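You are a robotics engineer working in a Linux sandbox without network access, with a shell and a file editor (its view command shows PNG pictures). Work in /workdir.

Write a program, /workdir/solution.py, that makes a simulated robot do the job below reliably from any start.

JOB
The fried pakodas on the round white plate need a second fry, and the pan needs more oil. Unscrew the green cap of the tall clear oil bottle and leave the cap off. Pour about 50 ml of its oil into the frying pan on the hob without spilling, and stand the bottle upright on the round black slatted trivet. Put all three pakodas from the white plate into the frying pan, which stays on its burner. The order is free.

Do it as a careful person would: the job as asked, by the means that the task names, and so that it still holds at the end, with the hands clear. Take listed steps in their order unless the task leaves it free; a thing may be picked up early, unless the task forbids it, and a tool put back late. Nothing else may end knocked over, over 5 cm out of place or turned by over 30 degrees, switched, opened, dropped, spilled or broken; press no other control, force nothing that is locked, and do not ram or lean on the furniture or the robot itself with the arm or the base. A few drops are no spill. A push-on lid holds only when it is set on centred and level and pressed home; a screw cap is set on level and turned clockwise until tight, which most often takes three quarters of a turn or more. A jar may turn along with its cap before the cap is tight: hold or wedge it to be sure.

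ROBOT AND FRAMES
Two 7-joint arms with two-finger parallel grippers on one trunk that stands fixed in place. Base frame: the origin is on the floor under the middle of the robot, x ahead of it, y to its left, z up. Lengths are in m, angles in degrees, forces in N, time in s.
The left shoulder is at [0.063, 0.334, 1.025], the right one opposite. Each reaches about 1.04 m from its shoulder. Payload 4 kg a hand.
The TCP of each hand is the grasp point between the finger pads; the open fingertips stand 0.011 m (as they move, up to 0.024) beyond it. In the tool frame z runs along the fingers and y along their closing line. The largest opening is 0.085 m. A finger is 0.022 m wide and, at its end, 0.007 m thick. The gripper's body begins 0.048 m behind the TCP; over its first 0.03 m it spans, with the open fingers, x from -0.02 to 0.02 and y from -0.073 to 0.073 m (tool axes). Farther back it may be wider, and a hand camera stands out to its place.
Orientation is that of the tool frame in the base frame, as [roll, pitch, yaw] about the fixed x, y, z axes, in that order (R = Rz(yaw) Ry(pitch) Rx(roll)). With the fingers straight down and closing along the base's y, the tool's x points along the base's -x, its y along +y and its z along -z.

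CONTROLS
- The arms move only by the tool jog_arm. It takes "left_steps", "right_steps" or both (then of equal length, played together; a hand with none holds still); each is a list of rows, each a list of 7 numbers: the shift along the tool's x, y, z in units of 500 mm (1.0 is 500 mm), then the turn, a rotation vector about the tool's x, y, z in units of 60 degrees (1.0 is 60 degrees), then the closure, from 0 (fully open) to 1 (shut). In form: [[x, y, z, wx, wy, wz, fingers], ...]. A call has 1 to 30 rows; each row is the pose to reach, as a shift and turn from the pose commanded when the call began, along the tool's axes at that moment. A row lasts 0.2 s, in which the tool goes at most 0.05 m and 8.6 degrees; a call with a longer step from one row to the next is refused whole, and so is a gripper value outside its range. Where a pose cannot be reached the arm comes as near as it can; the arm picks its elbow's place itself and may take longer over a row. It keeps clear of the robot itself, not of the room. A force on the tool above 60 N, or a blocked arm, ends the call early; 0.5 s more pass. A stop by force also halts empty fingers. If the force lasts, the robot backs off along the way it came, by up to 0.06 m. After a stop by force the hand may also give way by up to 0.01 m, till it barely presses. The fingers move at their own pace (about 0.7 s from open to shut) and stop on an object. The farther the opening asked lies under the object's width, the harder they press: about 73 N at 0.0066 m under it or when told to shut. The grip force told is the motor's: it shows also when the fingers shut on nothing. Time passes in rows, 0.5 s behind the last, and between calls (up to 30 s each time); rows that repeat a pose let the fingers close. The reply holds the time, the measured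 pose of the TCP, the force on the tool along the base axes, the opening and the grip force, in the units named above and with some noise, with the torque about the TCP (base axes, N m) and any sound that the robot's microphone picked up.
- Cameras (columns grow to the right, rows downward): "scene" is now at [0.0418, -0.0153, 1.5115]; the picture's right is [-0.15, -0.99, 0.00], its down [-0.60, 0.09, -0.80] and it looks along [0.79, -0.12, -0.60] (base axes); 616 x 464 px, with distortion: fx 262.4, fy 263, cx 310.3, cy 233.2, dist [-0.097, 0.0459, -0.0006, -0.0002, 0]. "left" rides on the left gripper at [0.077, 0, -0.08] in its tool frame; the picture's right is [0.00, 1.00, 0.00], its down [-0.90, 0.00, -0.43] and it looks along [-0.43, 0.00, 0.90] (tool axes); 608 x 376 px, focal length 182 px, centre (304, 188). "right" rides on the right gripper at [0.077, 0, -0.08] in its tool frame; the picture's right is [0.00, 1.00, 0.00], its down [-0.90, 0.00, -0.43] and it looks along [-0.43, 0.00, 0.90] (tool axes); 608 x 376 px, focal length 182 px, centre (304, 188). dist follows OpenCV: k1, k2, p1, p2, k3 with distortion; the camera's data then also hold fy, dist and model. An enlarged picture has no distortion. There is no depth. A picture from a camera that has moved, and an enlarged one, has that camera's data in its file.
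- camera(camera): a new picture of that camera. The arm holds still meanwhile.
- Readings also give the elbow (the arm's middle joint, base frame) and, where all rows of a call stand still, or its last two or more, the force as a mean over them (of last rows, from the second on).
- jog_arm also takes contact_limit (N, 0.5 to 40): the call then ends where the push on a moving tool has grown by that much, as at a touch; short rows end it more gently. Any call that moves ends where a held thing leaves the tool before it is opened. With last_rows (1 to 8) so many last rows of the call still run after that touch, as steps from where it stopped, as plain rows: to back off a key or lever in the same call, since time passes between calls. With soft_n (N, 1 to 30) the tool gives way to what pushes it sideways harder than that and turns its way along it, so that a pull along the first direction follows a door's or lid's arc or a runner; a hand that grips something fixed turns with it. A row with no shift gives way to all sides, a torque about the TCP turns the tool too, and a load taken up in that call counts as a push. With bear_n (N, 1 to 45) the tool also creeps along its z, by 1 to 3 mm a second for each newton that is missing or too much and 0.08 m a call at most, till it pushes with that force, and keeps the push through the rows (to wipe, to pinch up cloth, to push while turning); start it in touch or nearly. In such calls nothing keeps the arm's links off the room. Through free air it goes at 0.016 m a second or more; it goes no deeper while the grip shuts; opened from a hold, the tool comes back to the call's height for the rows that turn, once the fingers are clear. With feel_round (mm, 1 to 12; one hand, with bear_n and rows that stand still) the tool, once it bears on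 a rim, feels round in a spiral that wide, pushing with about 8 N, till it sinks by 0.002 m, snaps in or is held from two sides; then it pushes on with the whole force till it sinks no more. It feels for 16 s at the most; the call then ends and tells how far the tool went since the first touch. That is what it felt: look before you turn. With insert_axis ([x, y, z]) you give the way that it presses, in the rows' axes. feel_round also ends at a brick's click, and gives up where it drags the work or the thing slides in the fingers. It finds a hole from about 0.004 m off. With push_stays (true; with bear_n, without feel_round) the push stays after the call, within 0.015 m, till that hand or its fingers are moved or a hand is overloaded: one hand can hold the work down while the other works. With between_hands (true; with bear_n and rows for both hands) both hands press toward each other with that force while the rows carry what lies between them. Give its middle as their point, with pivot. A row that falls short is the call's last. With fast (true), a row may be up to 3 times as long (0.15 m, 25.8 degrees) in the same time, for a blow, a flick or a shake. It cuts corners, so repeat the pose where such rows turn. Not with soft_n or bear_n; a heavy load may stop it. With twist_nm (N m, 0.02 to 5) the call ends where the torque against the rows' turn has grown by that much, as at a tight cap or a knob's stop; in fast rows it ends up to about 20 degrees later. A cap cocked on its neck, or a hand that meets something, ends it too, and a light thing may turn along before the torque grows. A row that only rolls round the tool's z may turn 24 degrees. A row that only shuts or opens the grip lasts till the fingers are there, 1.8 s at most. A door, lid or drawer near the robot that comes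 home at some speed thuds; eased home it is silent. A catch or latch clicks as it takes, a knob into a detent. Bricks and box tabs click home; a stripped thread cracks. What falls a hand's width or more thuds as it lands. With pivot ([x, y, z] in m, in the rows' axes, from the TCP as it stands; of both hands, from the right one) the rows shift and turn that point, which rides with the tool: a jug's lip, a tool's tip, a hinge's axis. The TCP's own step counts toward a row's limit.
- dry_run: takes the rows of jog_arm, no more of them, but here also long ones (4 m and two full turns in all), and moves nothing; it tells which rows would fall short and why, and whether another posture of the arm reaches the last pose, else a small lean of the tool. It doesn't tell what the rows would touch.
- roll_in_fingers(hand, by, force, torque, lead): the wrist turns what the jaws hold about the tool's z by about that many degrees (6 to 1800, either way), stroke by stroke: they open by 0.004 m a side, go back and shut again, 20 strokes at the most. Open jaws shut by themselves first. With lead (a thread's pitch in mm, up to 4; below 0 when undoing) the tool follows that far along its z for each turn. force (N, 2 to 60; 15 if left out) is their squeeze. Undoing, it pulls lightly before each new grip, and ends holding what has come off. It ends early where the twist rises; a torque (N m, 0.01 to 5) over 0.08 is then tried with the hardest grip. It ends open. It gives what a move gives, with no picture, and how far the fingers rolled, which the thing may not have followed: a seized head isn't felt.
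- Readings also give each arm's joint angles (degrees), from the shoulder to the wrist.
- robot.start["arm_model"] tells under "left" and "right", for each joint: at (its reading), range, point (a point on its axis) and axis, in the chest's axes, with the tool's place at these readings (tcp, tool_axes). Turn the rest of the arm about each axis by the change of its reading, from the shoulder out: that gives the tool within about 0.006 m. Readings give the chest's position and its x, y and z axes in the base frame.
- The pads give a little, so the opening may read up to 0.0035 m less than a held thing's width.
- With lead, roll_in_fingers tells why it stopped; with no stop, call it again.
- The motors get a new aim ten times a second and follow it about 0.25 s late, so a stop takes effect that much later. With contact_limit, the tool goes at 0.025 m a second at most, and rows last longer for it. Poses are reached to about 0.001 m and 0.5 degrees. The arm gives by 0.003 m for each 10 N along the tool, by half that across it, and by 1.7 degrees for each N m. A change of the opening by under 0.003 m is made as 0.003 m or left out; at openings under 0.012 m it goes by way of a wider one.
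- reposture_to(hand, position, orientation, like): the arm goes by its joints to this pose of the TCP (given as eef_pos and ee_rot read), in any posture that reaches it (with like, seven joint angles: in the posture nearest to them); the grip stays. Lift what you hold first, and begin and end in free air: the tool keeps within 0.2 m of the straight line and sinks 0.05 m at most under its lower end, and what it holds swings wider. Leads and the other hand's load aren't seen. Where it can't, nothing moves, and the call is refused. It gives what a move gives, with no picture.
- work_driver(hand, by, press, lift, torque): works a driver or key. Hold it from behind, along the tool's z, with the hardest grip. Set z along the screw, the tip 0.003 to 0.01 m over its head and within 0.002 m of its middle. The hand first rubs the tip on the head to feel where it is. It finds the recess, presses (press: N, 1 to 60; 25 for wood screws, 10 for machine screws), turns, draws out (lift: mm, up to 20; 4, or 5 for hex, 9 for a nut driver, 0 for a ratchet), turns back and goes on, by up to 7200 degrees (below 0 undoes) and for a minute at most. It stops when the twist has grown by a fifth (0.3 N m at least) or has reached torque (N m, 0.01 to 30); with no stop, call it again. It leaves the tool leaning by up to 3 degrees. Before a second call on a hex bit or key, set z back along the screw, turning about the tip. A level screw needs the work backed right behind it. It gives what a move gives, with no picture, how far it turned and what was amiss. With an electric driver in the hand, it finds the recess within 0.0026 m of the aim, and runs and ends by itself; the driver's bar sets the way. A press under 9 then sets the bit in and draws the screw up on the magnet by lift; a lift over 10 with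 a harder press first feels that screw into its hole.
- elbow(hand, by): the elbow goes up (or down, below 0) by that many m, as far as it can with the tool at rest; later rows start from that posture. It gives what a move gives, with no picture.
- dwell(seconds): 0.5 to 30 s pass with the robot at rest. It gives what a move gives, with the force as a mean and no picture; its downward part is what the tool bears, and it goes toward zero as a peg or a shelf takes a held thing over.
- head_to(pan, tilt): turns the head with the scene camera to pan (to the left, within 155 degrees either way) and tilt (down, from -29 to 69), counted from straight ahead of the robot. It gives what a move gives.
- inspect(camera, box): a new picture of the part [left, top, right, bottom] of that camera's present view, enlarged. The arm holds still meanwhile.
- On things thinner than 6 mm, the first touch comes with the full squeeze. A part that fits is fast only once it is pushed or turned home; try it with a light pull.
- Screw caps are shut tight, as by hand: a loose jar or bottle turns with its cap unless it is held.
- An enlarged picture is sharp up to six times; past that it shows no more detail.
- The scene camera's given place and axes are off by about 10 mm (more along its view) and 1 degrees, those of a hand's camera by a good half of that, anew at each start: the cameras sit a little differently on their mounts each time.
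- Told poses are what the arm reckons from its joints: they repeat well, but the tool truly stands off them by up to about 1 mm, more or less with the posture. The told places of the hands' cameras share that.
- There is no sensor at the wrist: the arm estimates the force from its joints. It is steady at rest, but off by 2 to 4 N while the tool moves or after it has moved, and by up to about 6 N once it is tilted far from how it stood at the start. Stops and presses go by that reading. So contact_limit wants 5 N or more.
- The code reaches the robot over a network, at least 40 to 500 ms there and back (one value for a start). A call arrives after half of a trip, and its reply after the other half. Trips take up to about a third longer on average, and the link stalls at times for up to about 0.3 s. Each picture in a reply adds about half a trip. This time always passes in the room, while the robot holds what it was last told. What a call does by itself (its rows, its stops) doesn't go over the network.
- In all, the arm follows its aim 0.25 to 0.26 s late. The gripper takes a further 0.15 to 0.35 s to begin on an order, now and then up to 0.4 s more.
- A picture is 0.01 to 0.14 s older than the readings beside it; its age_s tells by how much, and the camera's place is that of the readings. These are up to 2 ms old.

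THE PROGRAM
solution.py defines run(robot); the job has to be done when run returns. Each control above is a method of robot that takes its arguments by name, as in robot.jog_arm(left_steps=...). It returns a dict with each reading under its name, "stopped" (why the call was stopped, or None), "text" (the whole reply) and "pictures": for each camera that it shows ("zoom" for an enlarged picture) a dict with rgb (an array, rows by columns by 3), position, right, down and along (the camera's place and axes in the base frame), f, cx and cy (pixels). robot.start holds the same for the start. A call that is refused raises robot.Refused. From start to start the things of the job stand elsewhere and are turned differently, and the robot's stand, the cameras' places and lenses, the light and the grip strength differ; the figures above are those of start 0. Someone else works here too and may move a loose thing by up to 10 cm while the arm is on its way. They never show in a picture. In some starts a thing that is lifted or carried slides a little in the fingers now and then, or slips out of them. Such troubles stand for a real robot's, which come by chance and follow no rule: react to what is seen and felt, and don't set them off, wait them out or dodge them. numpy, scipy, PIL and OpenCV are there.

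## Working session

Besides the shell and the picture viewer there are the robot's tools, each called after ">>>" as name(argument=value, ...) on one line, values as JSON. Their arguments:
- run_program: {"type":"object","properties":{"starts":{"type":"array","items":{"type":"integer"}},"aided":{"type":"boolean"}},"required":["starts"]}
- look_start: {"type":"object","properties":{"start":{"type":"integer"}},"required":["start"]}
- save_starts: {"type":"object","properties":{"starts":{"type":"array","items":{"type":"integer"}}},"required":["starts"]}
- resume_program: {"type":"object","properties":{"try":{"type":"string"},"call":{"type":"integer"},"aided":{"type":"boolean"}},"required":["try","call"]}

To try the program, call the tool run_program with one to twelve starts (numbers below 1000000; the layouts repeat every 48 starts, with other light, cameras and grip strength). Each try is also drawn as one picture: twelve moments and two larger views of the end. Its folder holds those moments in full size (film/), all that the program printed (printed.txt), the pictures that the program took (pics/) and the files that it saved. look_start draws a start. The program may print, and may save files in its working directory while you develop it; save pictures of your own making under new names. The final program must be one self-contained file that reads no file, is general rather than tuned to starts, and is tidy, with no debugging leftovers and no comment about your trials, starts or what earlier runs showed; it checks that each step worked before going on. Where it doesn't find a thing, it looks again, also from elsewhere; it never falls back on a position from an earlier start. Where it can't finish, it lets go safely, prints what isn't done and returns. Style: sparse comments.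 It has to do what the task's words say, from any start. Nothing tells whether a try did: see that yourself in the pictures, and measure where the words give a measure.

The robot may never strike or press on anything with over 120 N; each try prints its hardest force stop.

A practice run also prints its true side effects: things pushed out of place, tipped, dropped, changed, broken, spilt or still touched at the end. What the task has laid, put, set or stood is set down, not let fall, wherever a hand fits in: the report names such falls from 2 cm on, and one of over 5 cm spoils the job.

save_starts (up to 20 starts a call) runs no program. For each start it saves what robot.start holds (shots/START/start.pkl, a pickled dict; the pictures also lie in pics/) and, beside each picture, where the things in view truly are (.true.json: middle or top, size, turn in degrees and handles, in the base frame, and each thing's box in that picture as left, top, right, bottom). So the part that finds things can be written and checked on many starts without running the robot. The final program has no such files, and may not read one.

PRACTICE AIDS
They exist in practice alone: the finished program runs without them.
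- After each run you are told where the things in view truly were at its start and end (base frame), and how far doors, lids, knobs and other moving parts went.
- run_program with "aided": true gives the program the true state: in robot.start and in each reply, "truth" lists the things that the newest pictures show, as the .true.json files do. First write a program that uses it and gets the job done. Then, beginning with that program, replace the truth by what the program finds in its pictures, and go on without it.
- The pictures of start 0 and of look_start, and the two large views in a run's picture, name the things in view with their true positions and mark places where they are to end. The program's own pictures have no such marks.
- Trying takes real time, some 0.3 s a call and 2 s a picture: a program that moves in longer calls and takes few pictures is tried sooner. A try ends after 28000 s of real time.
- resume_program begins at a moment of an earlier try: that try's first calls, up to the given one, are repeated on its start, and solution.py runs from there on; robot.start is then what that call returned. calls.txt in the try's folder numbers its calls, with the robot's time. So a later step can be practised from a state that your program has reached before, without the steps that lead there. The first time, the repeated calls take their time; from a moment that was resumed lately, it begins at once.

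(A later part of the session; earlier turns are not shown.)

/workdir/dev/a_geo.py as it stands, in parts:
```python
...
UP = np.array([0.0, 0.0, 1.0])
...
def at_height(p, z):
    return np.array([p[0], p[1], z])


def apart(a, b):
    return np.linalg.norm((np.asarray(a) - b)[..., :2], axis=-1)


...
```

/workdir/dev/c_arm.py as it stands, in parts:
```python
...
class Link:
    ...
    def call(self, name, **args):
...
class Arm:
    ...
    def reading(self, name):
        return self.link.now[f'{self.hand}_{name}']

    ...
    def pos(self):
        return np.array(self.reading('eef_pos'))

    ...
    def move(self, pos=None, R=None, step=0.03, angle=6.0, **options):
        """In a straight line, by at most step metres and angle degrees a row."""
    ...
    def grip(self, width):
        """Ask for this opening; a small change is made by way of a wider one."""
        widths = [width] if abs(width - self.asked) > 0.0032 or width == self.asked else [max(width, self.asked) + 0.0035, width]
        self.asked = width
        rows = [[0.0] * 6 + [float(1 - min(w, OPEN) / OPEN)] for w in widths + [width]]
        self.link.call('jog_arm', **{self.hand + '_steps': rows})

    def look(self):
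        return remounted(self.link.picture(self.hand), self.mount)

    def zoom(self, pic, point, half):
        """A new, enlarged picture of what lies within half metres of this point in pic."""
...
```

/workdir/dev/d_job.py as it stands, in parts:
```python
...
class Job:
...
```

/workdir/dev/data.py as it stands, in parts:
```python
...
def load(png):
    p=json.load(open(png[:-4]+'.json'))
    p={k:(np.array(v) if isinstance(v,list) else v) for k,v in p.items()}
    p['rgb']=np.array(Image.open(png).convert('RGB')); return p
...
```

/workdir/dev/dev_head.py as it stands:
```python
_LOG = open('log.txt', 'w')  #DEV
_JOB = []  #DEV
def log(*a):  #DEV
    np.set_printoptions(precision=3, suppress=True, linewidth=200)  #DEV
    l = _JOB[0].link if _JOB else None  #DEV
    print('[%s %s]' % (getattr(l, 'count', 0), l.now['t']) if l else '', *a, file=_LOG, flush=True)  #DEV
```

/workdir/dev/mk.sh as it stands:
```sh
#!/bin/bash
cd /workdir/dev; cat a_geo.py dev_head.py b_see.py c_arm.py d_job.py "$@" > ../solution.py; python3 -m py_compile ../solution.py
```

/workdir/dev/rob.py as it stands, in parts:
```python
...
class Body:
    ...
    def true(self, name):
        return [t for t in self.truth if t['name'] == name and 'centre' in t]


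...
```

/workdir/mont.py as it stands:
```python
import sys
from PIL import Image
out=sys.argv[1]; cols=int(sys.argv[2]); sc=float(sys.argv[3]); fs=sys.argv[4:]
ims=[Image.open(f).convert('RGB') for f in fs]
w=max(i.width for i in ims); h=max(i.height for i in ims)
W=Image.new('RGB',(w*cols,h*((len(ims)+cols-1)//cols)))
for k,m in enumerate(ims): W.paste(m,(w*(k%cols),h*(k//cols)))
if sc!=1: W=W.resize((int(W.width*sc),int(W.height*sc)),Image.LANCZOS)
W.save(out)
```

```bash
cd /workdir/runs/014_start30; ls; cat log.txt | head -100; ls pics | head -100
```

```text
calls.txt
film
film.png
log.txt
pics
printed.txt
solution.py
[11 20.4] right mount [ 2.729  1.081  9.115 -0.128  7.195  2.044]
[22 47.1] left mount [ 2.617 -5.291  3.76  -8.118 -6.511  4.124]
[22 47.1] pan [ 0.889 -0.051  0.961] err mm [ 0.691 -0.67 ] true [0.854, -0.126, 0.948] -114.0 0
[22 47.1] plate [0.558 0.228 0.89 ] err mm [-1.701 -1.537] true [0.56, 0.23, 0.88] -90.0 0
[22 47.1] trivet [ 0.531 -0.073  0.888] err mm [2.799 0.335] true [0.528, -0.073, 0.879] -82.0 0
[25 52.4] lumps 3
[28 56.1]  lump [0.604 0.232 0.888] err mm [4.238 1.548] true [0.6, 0.23, 0.889] -90.0 0
[31 59.1]  lump [0.605 0.231 0.888] err mm [4.623 1.38 ] true [0.6, 0.23, 0.889] -90.0 0
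[34 62.6]   grip 0.0400 0.0403 0.0
[35 64.4]   grip 0.0385 0.0385 0.1
[36 66.0]   grip 0.0370 0.0371 0.1
[37 67.8]   grip 0.0355 0.036 1.2
[38 69.5]   grip 0.0345 0.0356 2.5
[39 71.2]   grip 0.0335 0.0349 5.3
[42 79.3]  over pan True 0.0349 5.2 [27.9, 53.7, 2.5, 46.6, -0.7, 31.8, -1.7]
[43 79.3]  pan [ 0.893 -0.052  0.961] err mm [ 5.391 -2.055] true [0.854, -0.126, 0.948] -114.0 0
[46 83.9]  release [ 0.001 -0.     0.001] 5.5 [[0.876, 0.901], [0.876, 0.9], [0.917, 0.958]]
[52 91.0] in pan [array([ 13.392, -37.468])] [([0.876, 0.901], 0), ([0.876, 0.9], 0), ([0.92, 0.945], 0)]
[55 96.3] lumps 2
[58 101.6]  lump [0.538 0.194 0.888] err mm [2.549 4.223] true [0.535, 0.19, 0.888] -90.0 0
[65 111.2] lumps 2
[68 114.9]  lump [0.58  0.23  0.888] err mm [ 3.978 -0.306] true [0.576, 0.23, 0.888] -88.0 0
[71 117.9]  lump [0.58  0.229 0.888] err mm [ 4.28  -0.535] true [0.576, 0.23, 0.888] -88.0 0
[72 119.9]   grip 0.0400 0.0403 0.0
[73 121.8]   grip 0.0385 0.0382 0.0
[74 123.5]   grip 0.0370 0.0374 1.2
[75 125.5]   grip 0.0360 0.0367 4.1
[81 133.1] lumps 2
[84 136.8]  lump [0.584 0.228 0.888] err mm [ 3.861 -0.283] true [0.58, 0.228, 0.888] -100.0 0
[87 139.9]  lump [0.584 0.228 0.888] err mm [ 4.331 -0.197] true [0.58, 0.228, 0.888] -100.0 0
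[89 142.5]   grip 0.0400 0.0403 0.1
[90 144.4]   grip 0.0385 0.0389 0.0
[91 146.2]   grip 0.0370 0.0371 0.1
[92 147.9]   grip 0.0355 0.0364 1.0
[93 149.9]   grip 0.0345 0.0353 0.1
[94 151.7]   grip 0.0330 0.0335 2.3
[95 153.3]   grip 0.0320 0.0328 4.1
[96 154.6]    ! jog_arm stopped in row 4 (left hand): the held thing left the tool; the commanded pose is now the measured one {}
[101 160.6] lumps 2
[104 164.5]  lump [0.58  0.228 0.888] err mm [4.535 0.163] true [0.575, 0.228, 0.888] -124.0 0
[107 167.7]  lump [0.581 0.228 0.888] err mm [6.002 0.141] true [0.575, 0.228, 0.888] -124.0 0
[109 170.3]   grip 0.0400 0.04 0.0
[110 171.9]   grip 0.0385 0.0389 0.1
[111 173.7]   grip 0.0370 0.0367 0.1
[112 175.5]   grip 0.0355 0.036 0.0
[113 177.2]   grip 0.0340 0.0338 0.6
[114 179.5]    ! jog_arm stopped in row 3 (left hand): the held thing left the tool; the commanded pose is now the measured one {}
[114 179.5]   grip 0.0325 0.0328 0.1
[115 181.3]   grip 0.0310 0.0313 0.9
[116 183.0]   grip 0.0300 0.0313 2.9
[117 184.3]    ! jog_arm stopped in row 4 (left hand): the held thing left the tool; the commanded pose is now the measured one {}
[122 191.0] lumps 2
[125 194.8]  lump [0.579 0.228 0.888] err mm [ 5.177 -0.001] true [0.574, 0.228, 0.888] -124.0 1
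[128 197.9]  lump [0.58  0.228 0.888] err mm [5.953 0.007] true [0.574, 0.228, 0.888] -124.0 1
[130 200.5]   grip 0.0400 0.0403 0.0
[131 202.4]   grip 0.0385 0.0392 0.0
[132 204.1]   grip 0.0370 0.0367 0.2
[133 205.9]   grip 0.0355 0.0356 0.1
[134 207.7]   grip 0.0340 0.0338 0.1
[135 209.4]   grip 0.0325 0.0328 0.1
[136 211.2]   grip 0.0310 0.0313 1.1
[137 213.0]   grip 0.0300 0.031 2.2
[138 214.7]    ! jog_arm stopped in row 3 (left hand): the held thing left the tool; the commanded pose is now the measured one {}
[138 214.7]   grip 0.0290 0.031 7.8
[139 216.0]    ! jog_arm stopped in row 5 (left hand): the held thing left the tool; the commanded pose is now the measured one {}
[144 222.5] lumps 2
[147 226.2]  lump [0.58  0.229 0.888] err mm [ 4.674 -0.059] true [0.575, 0.229, 0.888] -121.0 1
[150 228.9]  lump [0.581 0.229 0.888] err mm [ 5.679 -0.116] true [0.575, 0.229, 0.888] -121.0 1
[152 231.8]   grip 0.0400 0.04 0.1
[153 233.6]   grip 0.0385 0.0389 0.1
[154 235.5]   grip 0.0370 0.0371 0.1
[155 237.3]   grip 0.0355 0.036 0.1
[156 239.1]   grip 0.0340 0.0338 0.0
[157 241.0]   grip 0.0325 0.0324 0.2
[158 243.0]   grip 0.0310 0.032 1.1
[159 244.6]   grip 0.0300 0.031 3.0
[160 245.8]    ! jog_arm stopped in row 4 (left hand): the held thing left the tool; the commanded pose is now the measured one {}
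[165 251.9] lumps 2
[168 255.6]  lump [0.579 0.229 0.888] err mm [4.974 0.008] true [0.574, 0.229, 0.888] -124.0 1
[171 258.5]  lump [0.58  0.229 0.888] err mm [ 5.824 -0.165] true [0.574, 0.229, 0.888] -124.0 1
[174 262.1]   grip 0.0400 0.04 0.1
[175 263.8]   grip 0.0385 0.0385 0.1
[176 265.6]   grip 0.0370 0.0367 0.1
[177 267.3]   grip 0.0355 0.0356 0.1
[178 269.1]   grip 0.0340 0.0346 0.0
[179 270.9]   grip 0.0325 0.0324 0.3
[180 272.9]   grip 0.0310 0.0317 1.3
[181 274.6]   grip 0.0300 0.031 4.6
[182 275.8]    ! jog_arm stopped in row 4 (left hand): the held thing left the tool; the commanded pose is now the measured one {}
000_left.json
000_left.png
000_right.json
000_right.png
000_scene.json
000_scene.png
003_right.json
003_right.png
006_right.json
006_right.png
008_right.json
008_right.png
011_right.json
011_right.png
013_right.json
013_right.png
017_left.json
017_left.png
020_left.json
020_left.png
022_left.json
022_left.png
025_left.json
025_left.png
028_left.json
028_left.png
032_left.json
032_left.png
035_left.json
035_left.png
039_left.json
039_left.png
054_left.json
054_left.png
058_left.json
058_left.png
064_left.json
064_left.png
065_zoom.json
065_zoom.png
069_left.json
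069_left.png
073_left.json
073_left.png
076_left.json
076_left.png
081_left.json
081_left.png
084_left.json
084_left.png
088_left.json
088_left.png
100_left.json
100_left.png
103_left.json
103_left.png
107_left.json
107_left.png
123_left.json
123_left.png
127_left.json
127_left.png
130_left.json
130_left.png
147_left.json
147_left.png
151_left.json
151_left.png
154_left.json
154_left.png
172_left.json
172_left.png
175_left.json
175_left.png
179_left.json
179_left.png
195_left.json
195_left.png
199_left.json
199_left.png
202_left.json
202_left.png
```

```bash
cd /workdir/runs/014_start30; cat calls.txt | sed -n 20,125p | cut -c1-220; cat printed.txt | head -30; python3 /workdir/mont.py /workdir/pics/m.png 3 1 pics/028_left.png pics/032_left.png pics/035_left.png pics/069_left.png pics/073_left.png pics/076_left.png pics/081_left.png pics/084_left.png pics/088_left.png
```

```text
20 41.1 s camera
21 47.1 s reposture_to
22 47.3 s camera
23 51.3 s jog_arm
24 52.4 s jog_arm
25 52.6 s camera
26 54.2 s jog_arm
27 56.1 s jog_arm
28 56.3 s camera
29 57.2 s jog_arm
30 59.1 s jog_arm
31 59.3 s camera
32 60.3 s jog_arm
33 61.1 s jog_arm
34 62.6 s jog_arm
35 64.4 s jog_arm
36 66.0 s jog_arm
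37 67.8 s jog_arm
38 69.5 s jog_arm
39 71.2 s jog_arm
40 72.8 s jog_arm
41 75.0 s jog_arm
42 79.3 s jog_arm
43 79.4 s camera
44 81.6 s jog_arm
45 83.9 s jog_arm
46 84.0 s camera
47 85.6 s jog_arm
48 87.5 s jog_arm
49 89.3 s jog_arm
50 91.0 s jog_arm
51 91.2 s camera
52 91.4 s inspect
53 95.2 s jog_arm
54 96.3 s jog_arm
55 96.5 s camera
56 98.1 s jog_arm
57 101.6 s jog_arm
58 101.8 s camera
59 102.7 s jog_arm
60 104.6 s jog_arm
61 104.8 s camera
62 106.0 s jog_arm
63 109.5 s jog_arm
64 111.2 s jog_arm
65 111.3 s camera
66 113.0 s jog_arm
67 114.9 s jog_arm
68 115.1 s camera
69 116.1 s jog_arm
70 117.9 s jog_arm
71 118.1 s camera
72 119.9 s jog_arm
73 121.8 s jog_arm
74 123.5 s jog_arm
75 125.5 s jog_arm
76 127.2 s jog_arm
77 128.8 s jog_arm
78 129.9 s jog_arm
79 131.6 s jog_arm
80 133.1 s jog_arm
81 133.2 s camera
82 134.9 s jog_arm
83 136.8 s jog_arm
84 136.9 s camera
85 137.9 s jog_arm
86 139.9 s jog_arm
87 140.0 s camera
88 141.0 s jog_arm
89 142.5 s jog_arm
90 144.4 s jog_arm
91 146.2 s jog_arm
92 147.9 s jog_arm
93 149.9 s jog_arm
94 151.7 s jog_arm
95 153.3 s jog_arm
96 154.6 s jog_arm
97 156.0 s jog_arm
98 157.1 s jog_arm
99 158.9 s jog_arm
100 160.6 s jog_arm
101 160.8 s camera
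102 162.6 s jog_arm
103 164.5 s jog_arm
104 164.7 s camera
105 165.8 s jog_arm
106 167.7 s jog_arm
107 167.8 s camera
108 168.8 s jog_arm
109 170.3 s jog_arm
110 171.9 s jog_arm
111 173.7 s jog_arm
112 175.5 s jog_arm
113 177.2 s jog_arm
114 179.5 s jog_arm
115 181.3 s jog_arm
116 183.0 s jog_arm
117 184.3 s jog_arm
118 185.9 s jog_arm
119 187.6 s jog_arm
120 189.3 s jog_arm
121 191.0 s jog_arm
122 191.1 s camera
123 192.9 s jog_arm
124 194.8 s jog_arm
125 195.0 s camera
Traceback (most recent call last):
  File "solution.py", line 890, in run
    job.move_pakodas()
    ~~~~~~~~~~~~~~~~^^
  File "solution.py", line 580, in move_pakodas
    raise Unfinished(f'{len(self.in_pan)} of the 3 pakodas are in the pan')
<run_path>.Unfinished: 1 of the 3 pakodas are in the pan
```

View /workdir/pics/m.png

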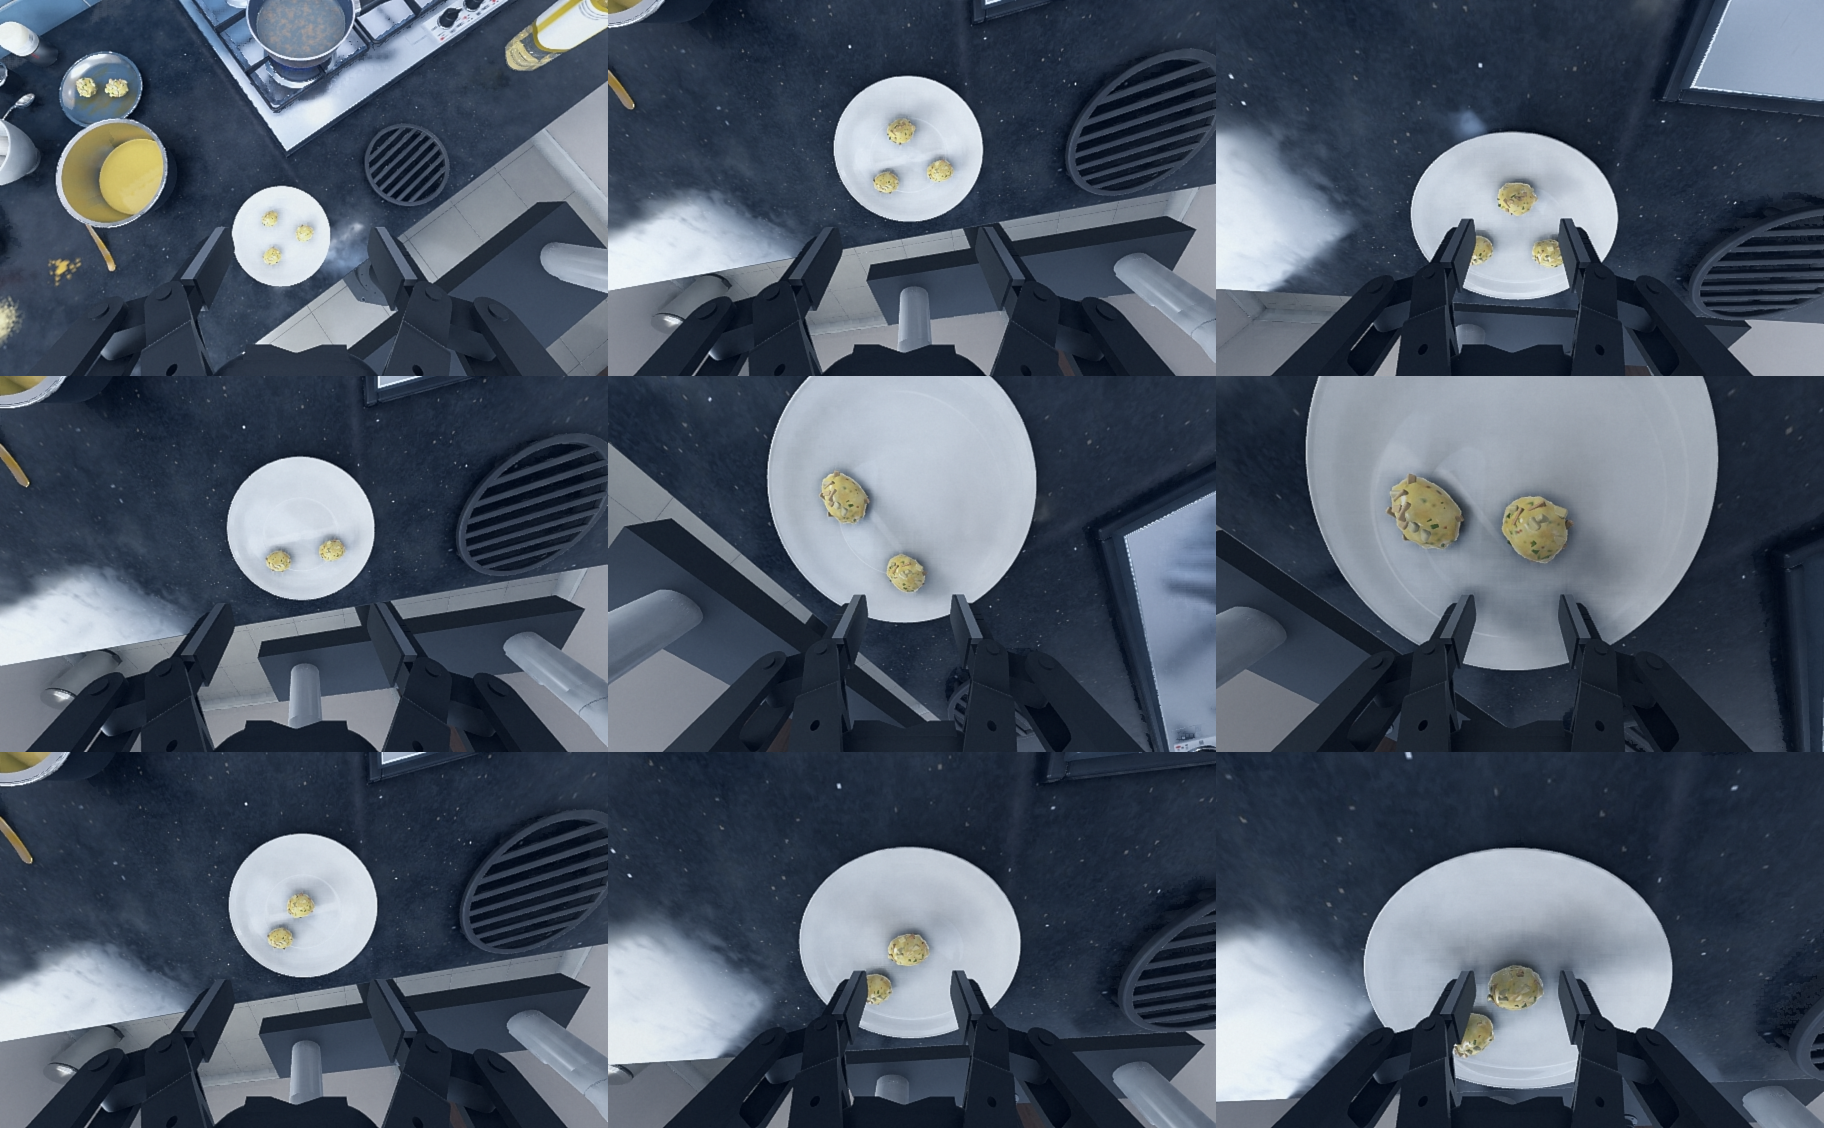

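```bash
cd /workdir/runs/014_start30; cat > /tmp/crop.py <<'E'
import sys,cv2,numpy as np
out,cols,sc,box=sys.argv[1],int(sys.argv[2]),float(sys.argv[3]),list(map(int,sys.argv[4].split(',')))
ims=[]
for f in sys.argv[5:]:
    im=cv2.imread(f)[box[1]:box[3],box[0]:box[2]]
    im=cv2.resize(im,None,fx=sc,fy=sc,interpolation=cv2.INTER_CUBIC)
    cv2.putText(im,f.split('/')[-1],(3,14),0,0.5,(0,0,255),1)
    ims.append(im)
while len(ims)%cols: ims.append(ims[0]*0)
cv2.imwrite(out,np.vstack([np.hstack(ims[i:i+cols]) for i in range(0,len(ims),cols)]))
E
cp /tmp/crop.py /workdir/crop.py; python3 /workdir/crop.py /workdir/pics/m.png 4 2.4 220,170,390,310 pics/039_left.png pics/054_left.png pics/058_left.png pics/088_left.png pics/107_left.png pics/130_left.png pics/154_left.png pics/179_left.png; cat pics/088_left.json; ls film; ls /workdir/runs
```

```text
{"position": [0.6574, 0.2209, 0.9843], "right": [-0.0867, -0.9962, -0.004], "down": [-0.8973, 0.0763, 0.4347], "along": [-0.4328, 0.0412, -0.9006], "f": 181.5, "cx": 304.0, "cy": 188.0, "age_s": 0.092}00_0s.png
01_25s.png
02_47s.png
03_64s.png
04_82s.png
05_102s.png
06_124s.png
07_148s.png
08_174s.png
09_204s.png
10_241s.png
11_279s.png
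002_start1
005_start8
006_start8
007_start8
008_start8
009_start8
010_start8
011_start8
012_start1
013_start14
013_start2
013_start24
013_start30
014_start30
```

View /workdir/pics/m.png

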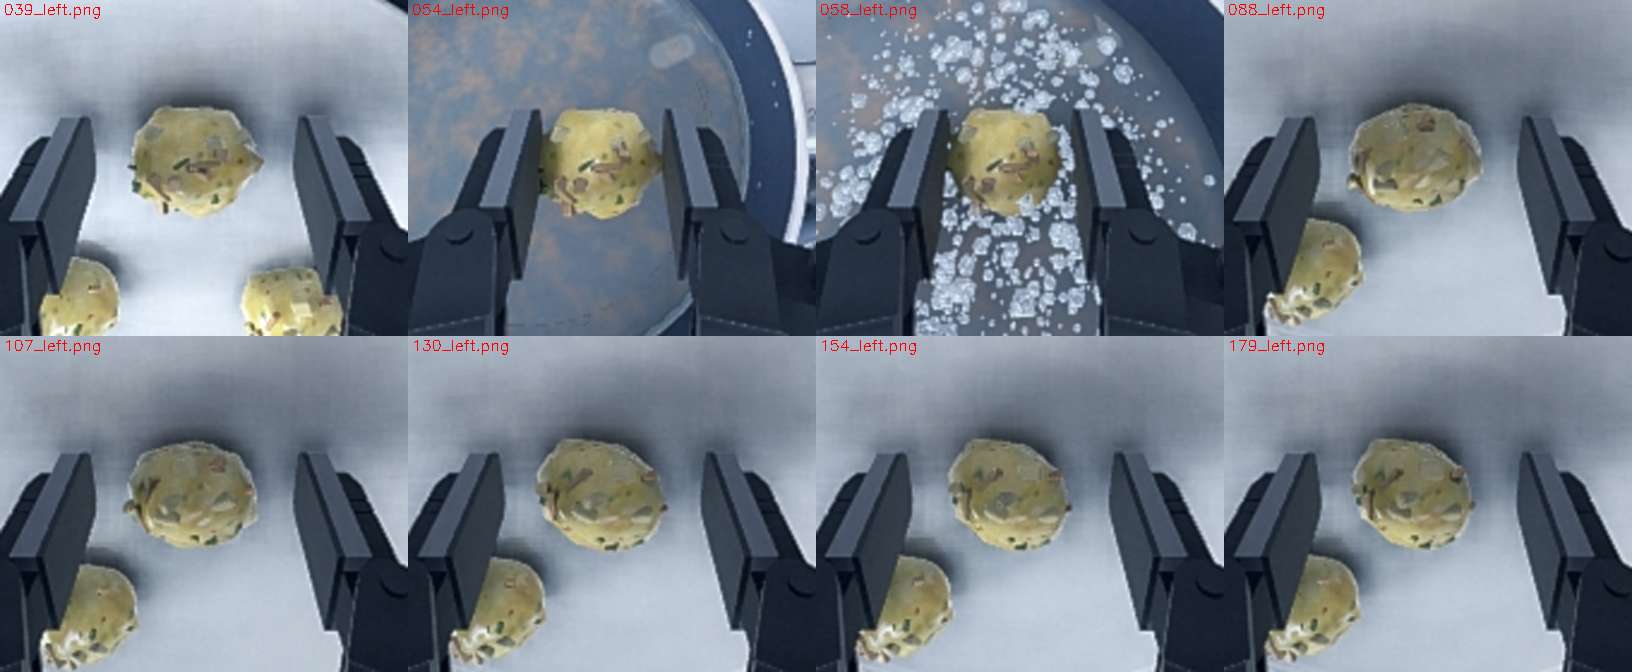

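```bash
cd /workdir/dev; cat > e10.py <<'E'


def run(robot):
    job = Job(robot); _JOB.append(job)
    arm = job.left
    def state(tag):
        pic = arm.look()
        t = min(job.link.truth['pakoda'], key=lambda t: apart(t['centre'], arm.pos))
        log(tag, arm.pos, arm.width, arm.squeeze, arm.reading('wrist_force'), t)
        return pic
    arm.asked = 0.036
    pic = state('start')
    arm.zoom(pic, arm.pos - 0.015 * UP, 0.03)
    for i in range(6):
        arm.move(arm.pos + 0.002 * UP)
        pic = state('up %d' % i)
        arm.zoom(pic, arm.pos - 0.015 * UP, 0.03)
    arm.grip(0.056)
    arm.move(arm.pos + 0.05 * UP)
    state('end')
E
./mk.sh e10.py
```

```text
(no output)
```

>>> resume_program(try="014_start30", call=75, aided=true)

```text
start 30: the program ran to its end; ended at 137 s after 23 calls; force stops 0; side effects: none; picture: runs/015_start30/film.png
truly, at the start (base frame, m): sunflower oil bottle middle [0.574, -0.466, 1.006], turned -38.0 degrees; frying pan middle [0.854, -0.126, 0.948], turned -114.0 degrees; trivet top [0.528, -0.073, 0.888], turned -82.0 degrees; pakoda middle [0.535, 0.27, 0.889], turned -90.0 degrees; pakoda middle [0.535, 0.19, 0.888], turned -90.0 degrees; pakoda middle [0.6, 0.23, 0.889], turned -90.0 degrees; lid middle [0.574, -0.466, 1.137], turned -38.0 degrees; trivet middle [0.528, -0.073, 0.879], turned -82.0 degrees
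truly, at the end (base frame, m): sunflower oil bottle middle [0.574, -0.466, 1.006], turned -38.0 degrees; frying pan middle [0.854, -0.126, 0.948], turned -114.0 degrees; trivet top [0.528, -0.073, 0.888], turned -82.0 degrees; pakoda middle [0.535, 0.27, 0.889], turned -90.0 degrees; pakoda middle [0.575, 0.229, 0.888], turned -100.0 degrees; pakoda middle [0.902, -0.088, 0.932], turned -117.0 degrees; side plate middle [0.56, 0.23, 0.88], turned -90.0 degrees; lid middle [0.574, -0.466, 1.137], turned -38.0 degrees; batter bowl middle [0.83, 0.405, 0.911], turned -90.0 degrees; trivet middle [0.528, -0.073, 0.879], turned -82.0 degrees; large burner crown middle [0.876, -0.037, 0.895], turned -90.0 degrees; tablespoon middle [0.81, 0.55, 0.88], turned -8.0 degrees
truly, parts that move: front left knob turns from 0 (shut) to 160 (open) degrees: 160 at the start, 160 to 160 on the way, 160 at the end; back left knob turns from 0 (shut) to 160 (open) degrees: 0 at the start, 0 to 0 on the way, 0 at the end; middle knob turns from 0 (shut) to 160 (open) degrees: 0 at the start, 0 to 0 on the way, 0 at the end; back right knob turns from 0 (shut) to 160 (open) degrees: 0 at the start, 0 to 0 on the way, 0 at the end; top drawer slides from 0 (shut) to 475 (open) mm: 0 at the start, 0 to 0 on the way, 0 at the end; left hob cupboard door turns from 0 (shut) to 108 (open) degrees: 0 at the start, 0 to 0 on the way, 0 at the end
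```

```bash
cd /workdir/runs/015_start30; cat log.txt | cut -c1-420; ls pics; python3 /workdir/mont.py /workdir/pics/m.png 3 1 $(ls pics/*zoom.png | tail -7 | head -6)
```

```text
[1 125.5] start [0.58  0.229 0.904] 0.0367 4.0 [0.0, 0.7, -0.5] {'name': 'pakoda', 'centre': [0.576, 0.229, 0.888], 'size': [0.038, 0.033, 0.023], 'yaw': -88.0, 'tilt': 0, 'foot_top_z': [0.876, 0.9]}
[4 126.9] up 0 [0.58  0.229 0.906] 0.0367 3.3 [1.2, 2.1, -0.6] {'name': 'pakoda', 'centre': [0.576, 0.229, 0.89], 'size': [0.038, 0.033, 0.023], 'yaw': -89.0, 'tilt': 1, 'foot_top_z': [0.878, 0.902]}
[7 128.3] up 1 [0.58  0.229 0.907] 0.0356 0.2 [0.7, 1.8, -0.3] {'name': 'pakoda', 'centre': [0.575, 0.229, 0.888], 'size': [0.038, 0.033, 0.023], 'yaw': -100.0, 'tilt': 0, 'foot_top_z': [0.876, 0.9]}
[10 129.7] up 2 [0.58  0.229 0.91 ] 0.0356 0.0 [1.0, 0.4, -0.6] {'name': 'pakoda', 'centre': [0.575, 0.229, 0.888], 'size': [0.038, 0.033, 0.023], 'yaw': -100.0, 'tilt': 0, 'foot_top_z': [0.876, 0.9]}
[13 131.1] up 3 [0.58  0.229 0.912] 0.0356 0.1 [1.0, 0.4, 0.7] {'name': 'pakoda', 'centre': [0.575, 0.229, 0.888], 'size': [0.038, 0.033, 0.023], 'yaw': -100.0, 'tilt': 0, 'foot_top_z': [0.876, 0.9]}
[16 132.5] up 4 [0.58  0.229 0.914] 0.0356 0.1 [-0.4, -0.1, -0.2] {'name': 'pakoda', 'centre': [0.575, 0.229, 0.888], 'size': [0.038, 0.033, 0.023], 'yaw': -100.0, 'tilt': 0, 'foot_top_z': [0.876, 0.9]}
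[19 133.9] up 5 [0.58  0.229 0.916] 0.0356 0.0 [-0.5, -0.6, -0.5] {'name': 'pakoda', 'centre': [0.575, 0.229, 0.888], 'size': [0.038, 0.033, 0.023], 'yaw': -100.0, 'tilt': 0, 'foot_top_z': [0.876, 0.9]}
[23 136.9] end [0.58  0.23  0.966] 0.0554 0.0 [0.2, -2.2, -1.6] {'name': 'pakoda', 'centre': [0.575, 0.229, 0.888], 'size': [0.038, 0.033, 0.023], 'yaw': -100.0, 'tilt': 0, 'foot_top_z': [0.876, 0.9]}
095_left.json
095_left.png
096_zoom.json
096_zoom.png
098_left.json
098_left.png
099_zoom.json
099_zoom.png
101_left.json
101_left.png
102_zoom.json
102_zoom.png
104_left.json
104_left.png
105_zoom.json
105_zoom.png
108_left.json
108_left.png
109_zoom.json
109_zoom.png
111_left.json
111_left.png
112_zoom.json
112_zoom.png
114_left.json
114_left.png
115_zoom.json
115_zoom.png
118_left.json
118_left.png
```

View /workdir/pics/m.png

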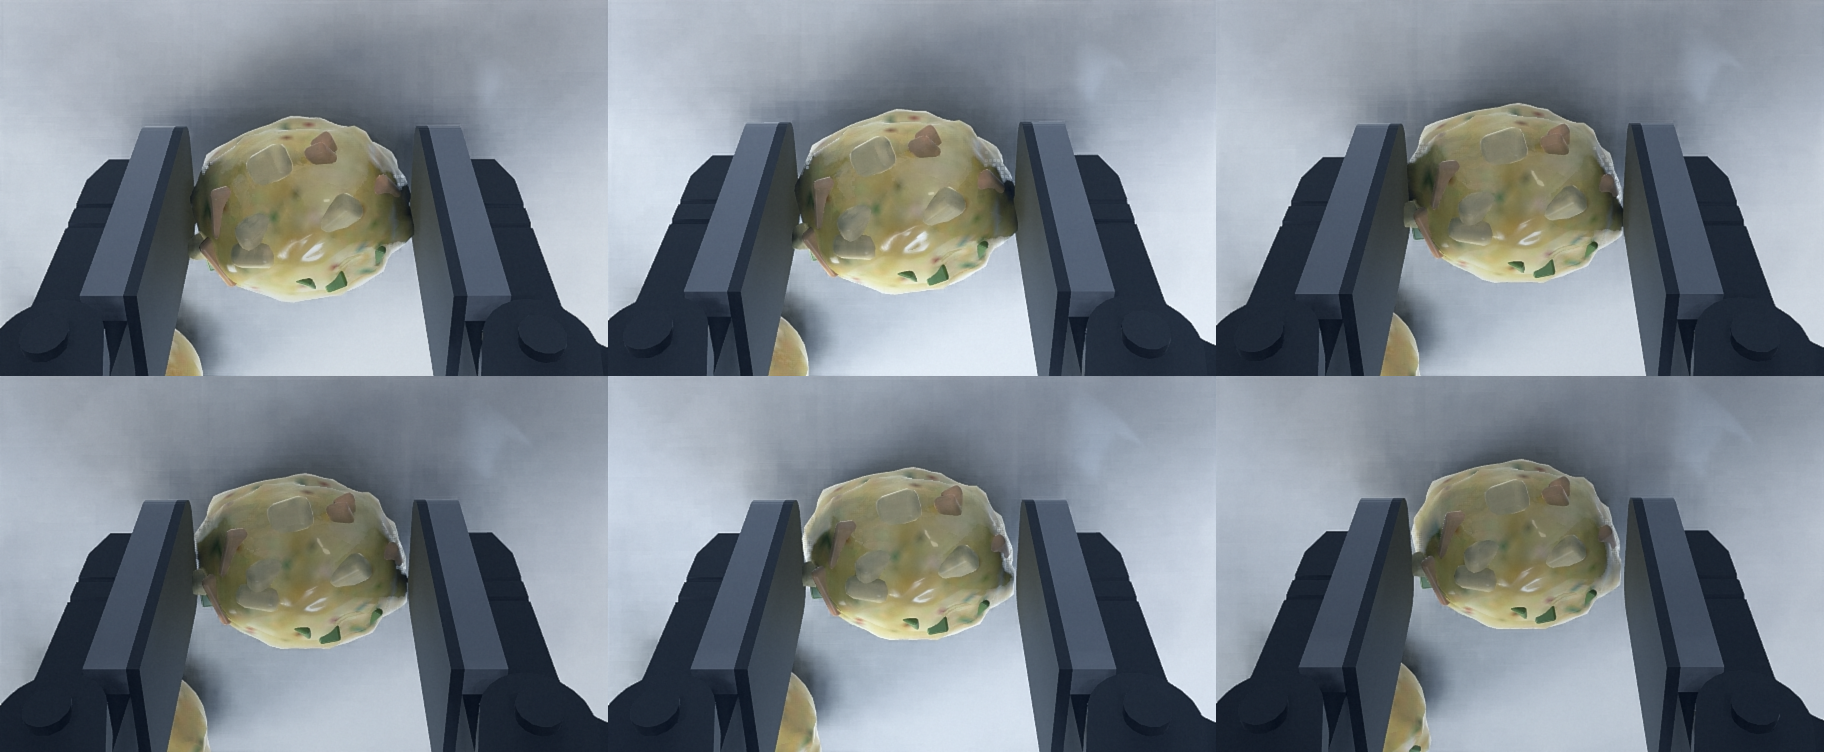

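```bash
cd /workdir/dev; cat > e10.py <<'E'


def run(robot):
    job = Job(robot); _JOB.append(job)
    arm = job.left
    arm.grip(0.056)
    R = arm.axes
    arm.move(arm.pos + 0.06 * UP)
    spot = np.array([0.63, 0.07, 0.92])
    arm.move(at_height(spot, 0.96), R)
    for w in (0.056, 0.034):
        arm.move(at_height(spot, 0.90), R)
        arm.grip(w)
        for z in np.arange(0.897, 0.88, -0.001):
            arm.move(at_height(spot, z), R)
            r = job.link.call('dwell', seconds=0.5)
            log(w, '%.4f' % z, arm.pos[2], arm.width, r['left_mean force'])
            if r['left_mean force'][2] > 9: break
    arm.move(at_height(spot, 0.96), R)
E
./mk.sh e10.py
```

```text
(no output)
```

>>> resume_program(try="014_start30", call=75, aided=true)

```text
start 30: the program ran to its end; ended at 180 s after 50 calls; force stops 0; side effects: none; picture: runs/016_start30/film.png
truly, at the start (base frame, m): sunflower oil bottle middle [0.574, -0.466, 1.006], turned -38.0 degrees; frying pan middle [0.854, -0.126, 0.948], turned -114.0 degrees; trivet top [0.528, -0.073, 0.888], turned -82.0 degrees; pakoda middle [0.535, 0.27, 0.889], turned -90.0 degrees; pakoda middle [0.535, 0.19, 0.888], turned -90.0 degrees; pakoda middle [0.6, 0.23, 0.889], turned -90.0 degrees; lid middle [0.574, -0.466, 1.137], turned -38.0 degrees; trivet middle [0.528, -0.073, 0.879], turned -82.0 degrees
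truly, at the end (base frame, m): sunflower oil bottle middle [0.574, -0.466, 1.006], turned -38.0 degrees; frying pan middle [0.854, -0.126, 0.948], turned -114.0 degrees; trivet top [0.528, -0.073, 0.888], turned -82.0 degrees; pakoda middle [0.535, 0.27, 0.889], turned -90.0 degrees; pakoda middle [0.576, 0.229, 0.888], turned -88.0 degrees; pakoda middle [0.902, -0.088, 0.932], turned -117.0 degrees; lid middle [0.574, -0.466, 1.137], turned -38.0 degrees; trivet middle [0.528, -0.073, 0.879], turned -82.0 degrees; side plate middle [0.56, 0.23, 0.88], turned -90.0 degrees; large burner crown middle [0.876, -0.037, 0.895], turned -90.0 degrees; batter bowl middle [0.83, 0.405, 0.911], turned -90.0 degrees; left pan support middle [1.007, -0.036, 0.903], turned -90.0 degrees; front left knob middle [0.738, -0.35, 0.904], turned to 160.0 degrees (shut 0.0, open 160.0)
truly, parts that move: top drawer slides from 0 (shut) to 475 (open) mm: 0 at the start, 0 to 0 on the way, 0 at the end; left hob cupboard door turns from 0 (shut) to 108 (open) degrees: 0 at the start, 0 to 0 on the way, 0 at the end; front left knob turns from 0 (shut) to 160 (open) degrees: 160 at the start, 160 to 160 on the way, 160 at the end
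```

```bash
cd /workdir/runs/016_start30; cat log.txt | grep -v '!' | cut -c1-200
```

```text
[7 134.7] 0.056 0.8970 0.8968 0.0565 [-0.17, -0.18, -0.65]
[9 136.7] 0.056 0.8960 0.8959 0.0565 [-1.2, -0.02, -1.01]
[11 138.8] 0.056 0.8950 0.8946 0.0565 [-0.69, -0.12, -1.0]
[13 140.8] 0.056 0.8940 0.8946 0.0565 [-0.69, -0.1, -0.97]
[15 142.8] 0.056 0.8930 0.8925 0.0565 [-2.6, -0.53, -1.58]
[17 144.9] 0.056 0.8920 0.8922 0.0565 [-3.3, -0.7, -2.02]
[19 146.9] 0.056 0.8910 0.8912 0.0565 [-2.55, -0.66, -2.86]
[21 148.9] 0.056 0.8900 0.8901 0.0565 [-1.66, -0.89, -3.02]
[23 151.0] 0.056 0.8890 0.8898 0.0565 [-0.63, 0.55, -1.65]
[25 153.2] 0.056 0.8880 0.8897 0.0565 [0.71, 0.84, 2.08]
[27 155.2] 0.056 0.8870 0.8896 0.0569 [0.19, 0.55, 4.45]
[29 157.3] 0.056 0.8860 0.8895 0.0569 [-1.42, -0.07, 9.66]
[33 161.7] 0.034 0.8970 0.8953 0.0346 [-0.02, -0.33, -0.13]
[35 163.7] 0.034 0.8960 0.8952 0.0346 [0.11, -1.19, -1.22]
[37 165.7] 0.034 0.8950 0.8951 0.0346 [1.05, -0.31, -1.49]
[39 167.8] 0.034 0.8940 0.8942 0.0346 [0.31, 0.56, -1.2]
[41 169.8] 0.034 0.8930 0.8932 0.0346 [0.58, 1.53, -1.33]
[43 171.9] 0.034 0.8920 0.8931 0.0346 [2.08, 2.08, 0.98]
[45 173.9] 0.034 0.8910 0.893 0.0346 [1.82, 2.32, 4.66]
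[47 175.9] 0.034 0.8900 0.8929 0.0349 [0.78, 1.97, 8.49]
[49 178.0] 0.034 0.8890 0.8929 0.0349 [-0.97, 0.98, 13.21]
```

```bash
ls -la --time-style=full-iso /workdir/runs/014_start30 /workdir/runs/015_start30 /workdir/runs/016_start30 | cut -c30-120; nproc; cd /workdir/dev; python3 - <<'E'
import json,glob
import numpy as np
for s in range(0,48,4):
    t=json.load(open(glob.glob(f'/workdir/shots/{s}/pics/*scene.true.json')[0]))
    t=t if isinstance(t,list) else t.get('things',t)
    pl=[x for x in t if x['name']=='side plate']
    print(s,[(np.round((np.array(x['centre'])-pl[0]['centre'])[:2]*1000).tolist() if pl else None,x['size'],x['yaw']) for x in t if x['name']=='pakoda' and 'centre' in x and pl and np.linalg.norm(np.array(x['centre'])-pl[0]['centre'])<0.1])
E
```

```text
4096 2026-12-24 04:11:45.069266026 +0000 .
4096 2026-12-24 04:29:05.433309907 +0000 ..
3529 1970-01-01 00:00:00.000000000 +0000 calls.txt
4096 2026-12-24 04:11:45.049266026 +0000 film
8820 1970-01-01 00:00:00.000000000 +0000 film.png
5090 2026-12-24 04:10:55.717791872 +0000 log.txt
4096 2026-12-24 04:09:56.683501657 +0000 pics
 518 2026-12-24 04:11:04.518721107 +0000 printed.txt
0479 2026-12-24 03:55:09.698972557 +0000 solution.py



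4096 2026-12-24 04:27:17.741305365 +0000 .
4096 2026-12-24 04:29:05.433309907 +0000 ..
1817 1970-01-01 00:00:00.000000000 +0000 calls.txt
4096 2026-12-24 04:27:17.717305364 +0000 film
5434 1970-01-01 00:00:00.000000000 +0000 film.png
1608 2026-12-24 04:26:15.517302740 +0000 log.txt
4096 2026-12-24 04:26:15.511728329 +0000 pics
   0 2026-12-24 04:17:38.955799870 +0000 printed.txt
0678 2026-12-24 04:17:38.399117702 +0000 solution.py



4096 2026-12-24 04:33:02.133319891 +0000 .
4096 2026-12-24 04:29:05.433309907 +0000 ..
2322 1970-01-01 00:00:00.000000000 +0000 calls.txt
4096 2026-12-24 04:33:02.121319890 +0000 film
0804 1970-01-01 00:00:00.000000000 +0000 film.png
1226 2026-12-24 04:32:21.385528122 +0000 log.txt
   0 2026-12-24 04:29:05.933309928 +0000 printed.txt
0691 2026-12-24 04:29:05.437950770 +0000 solution.py
2
0 [([-25.0, 40.0], [0.037, 0.032, 0.025], -90.0), ([-25.0, -40.0], [0.038, 0.033, 0.023], -90.0), ([40.0, 0.0], [0.036, 0.031, 0.025], -90.0)]
4 [([-25.0, 40.0], [0.037, 0.032, 0.025], -90.0), ([-25.0, -40.0], [0.038, 0.033, 0.023], -90.0), ([40.0, 0.0], [0.036, 0.031, 0.025], -90.0)]
8 [([-25.0, 40.0], [0.037, 0.032, 0.025], -90.0), ([-25.0, -40.0], [0.038, 0.033, 0.023], -90.0), ([40.0, 0.0], [0.036, 0.031, 0.025], -90.0)]
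12 []
16 [([-25.0, 40.0], [0.037, 0.032, 0.025], -90.0), ([-25.0, -40.0], [0.038, 0.033, 0.023], -90.0), ([40.0, 0.0], [0.036, 0.031, 0.025], -90.0)]
20 [([-25.0, 40.0], [0.037, 0.032, 0.025], -90.0), ([-25.0, -40.0], [0.038, 0.033, 0.023], -90.0), ([40.0, 0.0], [0.036, 0.031, 0.025], -90.0)]
24 [([-25.0, 40.0], [0.037, 0.032, 0.025], -90.0), ([-25.0, -40.0], [0.038, 0.033, 0.023], -90.0), ([40.0, 0.0], [0.036, 0.031, 0.025], -90.0)]
28 [([-25.0, 40.0], [0.037, 0.032, 0.025], -90.0), ([-25.0, -40.0], [0.038, 0.033, 0.023], -90.0), ([40.0, 0.0], [0.036, 0.031, 0.025], -90.0)]
32 [([-25.0, 40.0], [0.037, 0.032, 0.025], -90.0), ([-25.0, -40.0], [0.038, 0.033, 0.023], -90.0), ([40.0, 0.0], [0.036, 0.031, 0.025], -90.0)]
36 [([-25.0, 40.0], [0.037, 0.032, 0.025], -90.0), ([-25.0, -40.0], [0.038, 0.033, 0.023], -90.0), ([40.0, 0.0], [0.036, 0.031, 0.025], -90.0)]
40 [([-25.0, 40.0], [0.037, 0.032, 0.025], -90.0), ([-25.0, -40.0], [0.038, 0.033, 0.023], -90.0), ([40.0, 0.0], [0.036, 0.031, 0.025], -90.0)]
44 [([-25.0, 40.0], [0.037, 0.032, 0.025], -90.0), ([-25.0, -40.0], [0.038, 0.033, 0.023], -90.0), ([40.0, 0.0], [0.036, 0.031, 0.025], -90.0)]
```

```bash
cd /workdir/runs; for d in *; do echo $d $(stat -c %y $d/solution.py | cut -c12-19) first $(stat -c %y $(ls -tr $d/pics/* 2>/dev/null| head -1) 2>/dev/null | cut -c12-19) end $(stat -c %y $d | cut -c12-19) $(tail -1 $d/calls.txt) $(ls $d/pics 2>/dev/null | grep -c png); done; cd 014_start30/pics; for f in $(ls *.png); do echo -n "$f $(stat -c %y $f | cut -c12-19); "; done
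```

```text
002_start1 first 00:00:00 end 23:51:36 3
005_start8 00:26:19 first 00:00:00 end 00:27:04 9 7.5 s dry_run 8
006_start8 00:30:17 first 00:00:00 end 00:33:55 26 48.2 s camera 13
007_start8 00:35:34 first 00:00:00 end 00:40:20 31 92.4 s inspect 4
008_start8 00:43:02 first 00:00:00 end 00:53:57 85 218.5 s camera 3
009_start8 00:55:27 first 00:00:00 end 01:11:34 184 358.4 s camera 26
010_start8 01:13:10 first 00:00:00 end 03:27:21 262 475.2 s inspect 16
011_start8 03:34:21 first 00:00:00 end 03:36:46 21 36.0 s jog_arm 7
012_start1 03:38:26 first 00:00:00 end 03:40:39 13 24.8 s camera 8
013_start14 03:47:37 first 00:00:00 end 03:49:43 22 37.3 s camera 14
013_start2 03:47:35 first 00:00:00 end 03:49:32 22 32.9 s camera 14
013_start24 03:47:43 first 00:00:00 end 03:49:27 22 26.8 s camera 14
013_start30 03:47:50 first 00:00:00 end 03:49:26 22 23.6 s camera 14
014_start30 03:55:09 first 00:00:00 end 04:11:45 184 278.6 s jog_arm 41
015_start30 04:17:38 first 00:00:00 end 04:27:17 98 137.1 s camera 15
016_start30 04:29:05 first end 04:33:02 125 179.7 s jog_arm 0
000_left.png 00:00:00; 000_right.png 00:00:00; 000_scene.png 00:00:00; 003_right.png 00:00:00; 006_right.png 00:00:00; 008_right.png 00:00:00; 011_right.png 00:00:00; 013_right.png 00:00:00; 017_left.png 00:00:00; 020_left.png 00:00:00; 022_left.png 00:00:00; 025_left.png 00:00:00; 028_left.png 00:00:00; 032_left.png 00:00:00; 035_left.png 00:00:00; 039_left.png 00:00:00; 054_left.png 00:00:00; 058_left.png 00:00:00; 064_left.png 00:00:00; 065_zoom.png 00:00:00; 069_left.png 00:00:00; 073_left.png 00:00:00; 076_left.png 00:00:00; 081_left.png 00:00:00; 084_left.png 00:00:00; 088_left.png 00:00:00; 100_left.png 00:00:00; 103_left.png 00:00:00; 107_left.png 00:00:00; 123_left.png 00:00:00; 127_left.png 00:00:00; 130_left.png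 00:00:00; 147_left.png 00:00:00; 151_left.png 00:00:00; 154_left.png 00:00:00; 172_left.png 00:00:00; 175_left.png 00:00:00; 179_left.png 00:00:00; 195_left.png 00:00:00; 199_left.png 00:00:00; 202_left.png 00:00:00; stat: cannot statx '002_start1/solution.py': No such file or directory
tail: cannot open '002_start1/calls.txt' for reading: No such file or directory
```

```bash
cd /workdir/runs/010_start8; ls -la --time-style=full-iso | cut -c24-120; sed -n 180,262p calls.txt | tr '\n' ';' | cut -c1-1800; echo; cat printed.txt | cut -c1-200 | head -70; cat /workdir/dev/e6.py | head -5
```

```text
nt    4096 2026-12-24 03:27:21.341153675 +0000 .
nt    4096 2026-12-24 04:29:05.433309907 +0000 ..
nt    4799 1970-01-01 00:00:00.000000000 +0000 calls.txt
nt    4096 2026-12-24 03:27:21.325153674 +0000 film
nt 1503742 1970-01-01 00:00:00.000000000 +0000 film.png
nt    4096 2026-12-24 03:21:15.997740121 +0000 pics
nt     691 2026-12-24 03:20:52.333137267 +0000 printed.txt
nt    7672 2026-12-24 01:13:10.580814107 +0000 solution.py
180 354.0 s dwell;181 355.8 s dwell;182 357.6 s dwell;183 358.0 s inspect;184 358.4 s camera;185 358.9 s camera;186 360.1 s jog_arm;187 360.4 s inspect;188 362.4 s dwell;189 364.2 s dwell;190 366.1 s dwell;191 367.9 s dwell;192 369.7 s dwell;193 371.5 s dwell;194 373.3 s dwell;195 375.2 s dwell;196 375.5 s inspect;197 376.7 s jog_arm;198 377.0 s inspect;199 379.0 s dwell;200 380.8 s dwell;201 382.6 s dwell;202 384.5 s dwell;203 386.3 s dwell;204 388.1 s dwell;205 389.9 s dwell;206 391.8 s dwell;207 392.1 s inspect;208 393.3 s jog_arm;209 393.6 s inspect;210 395.8 s dwell;211 397.6 s dwell;212 399.4 s dwell;213 401.2 s dwell;214 403.0 s dwell;215 404.9 s dwell;216 406.7 s dwell;217 408.5 s dwell;218 408.8 s inspect;219 410.0 s jog_arm;220 410.3 s inspect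;221 412.3 s dwell;222 414.1 s dwell;223 416.0 s dwell;224 417.8 s dwell;225 419.6 s dwell;226 421.4 s dwell;227 423.2 s dwell;228 425.1 s dwell;229 425.4 s inspect;230 426.7 s jog_arm;231 427.1 s inspect;232 429.1 s dwell;233 430.9 s dwell;234 432.7 s dwell;235 434.5 s dwell;236 436.4 s dwell;237 438.2 s dwell;238 440.0 s dwell;239 441.8 s dwell;240 442.1 s inspect;241 443.3 s jog_arm;242 443.6 s inspect;243 445.6 s dwell;244 447.4 s dwell;245 449.2 s dwell;246 451.1 s dwell;247 452.9 s dwell;248 454.7 s dwell;249 456.5 s dwell;250 458.4 s dwell;251 458.7 s inspect;252 459.9 s jog_arm;253 460.2 s inspect;254 462.2 s dwell;255 464.0 s dwell;256 465.8 s dwell;257 467.6 s dwell;258 469.5 s dwell;259 471.3 s dwell;260 473.1 s dwell;261 474.9 s dwell;262 475.2 s inspect;

91 375.2 [(360.1, -0.3), -0.48, -0.48, -0.47, -0.42, -0.41, -0.41, -0.4, -0.41] [-90.1, 1.0, -100.3] []
92 391.8 [(376.7, 0.0), -0.14, -0.14, -0.15, -0.14, -0.15, -0.13, -0.12, -0.11] [-89.9, 2.1, -99.8] []
93 408.5 [(393.3, -0.1), -0.02, 0.0, 0.06, 0.1, 0.13, 0.12, 0.12, 0.13] [-90.0, 2.6, -99.8] []
94 425.1 [(410.0, 0.1), 0.2, 0.31, 0.38, 0.43, 0.49, 0.54, 0.61, 0.64] [-89.9, 4.3, -100.3] []
95 441.8 [(426.7, -0.6), -0.53, -0.47, -0.45, -0.41, -0.38, -0.39, -0.39, -0.38] [-90.0, 4.8, -99.8] []
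96 458.4 [(443.3, 0.7), 0.78, 0.87, 0.93, 0.96, 0.99, 1.02, 1.05, 1.08] [-89.9, 6.4, -100.3] []
97 474.9 [(459.9, 2.1), 2.02, 2.07, 2.09, 2.1, 2.12, 2.14, 2.15, 2.16] [-90.0, 7.0, -99.8] []
def run(robot):
    b=Body(robot)
    B=np.array(b.true('sunflower oil bottle')[0]['centre'])
    K=[np.array(t['centre']) for t in b.true('pakoda')]
    b.move('right',[0.38,-0.42,1.25])
```

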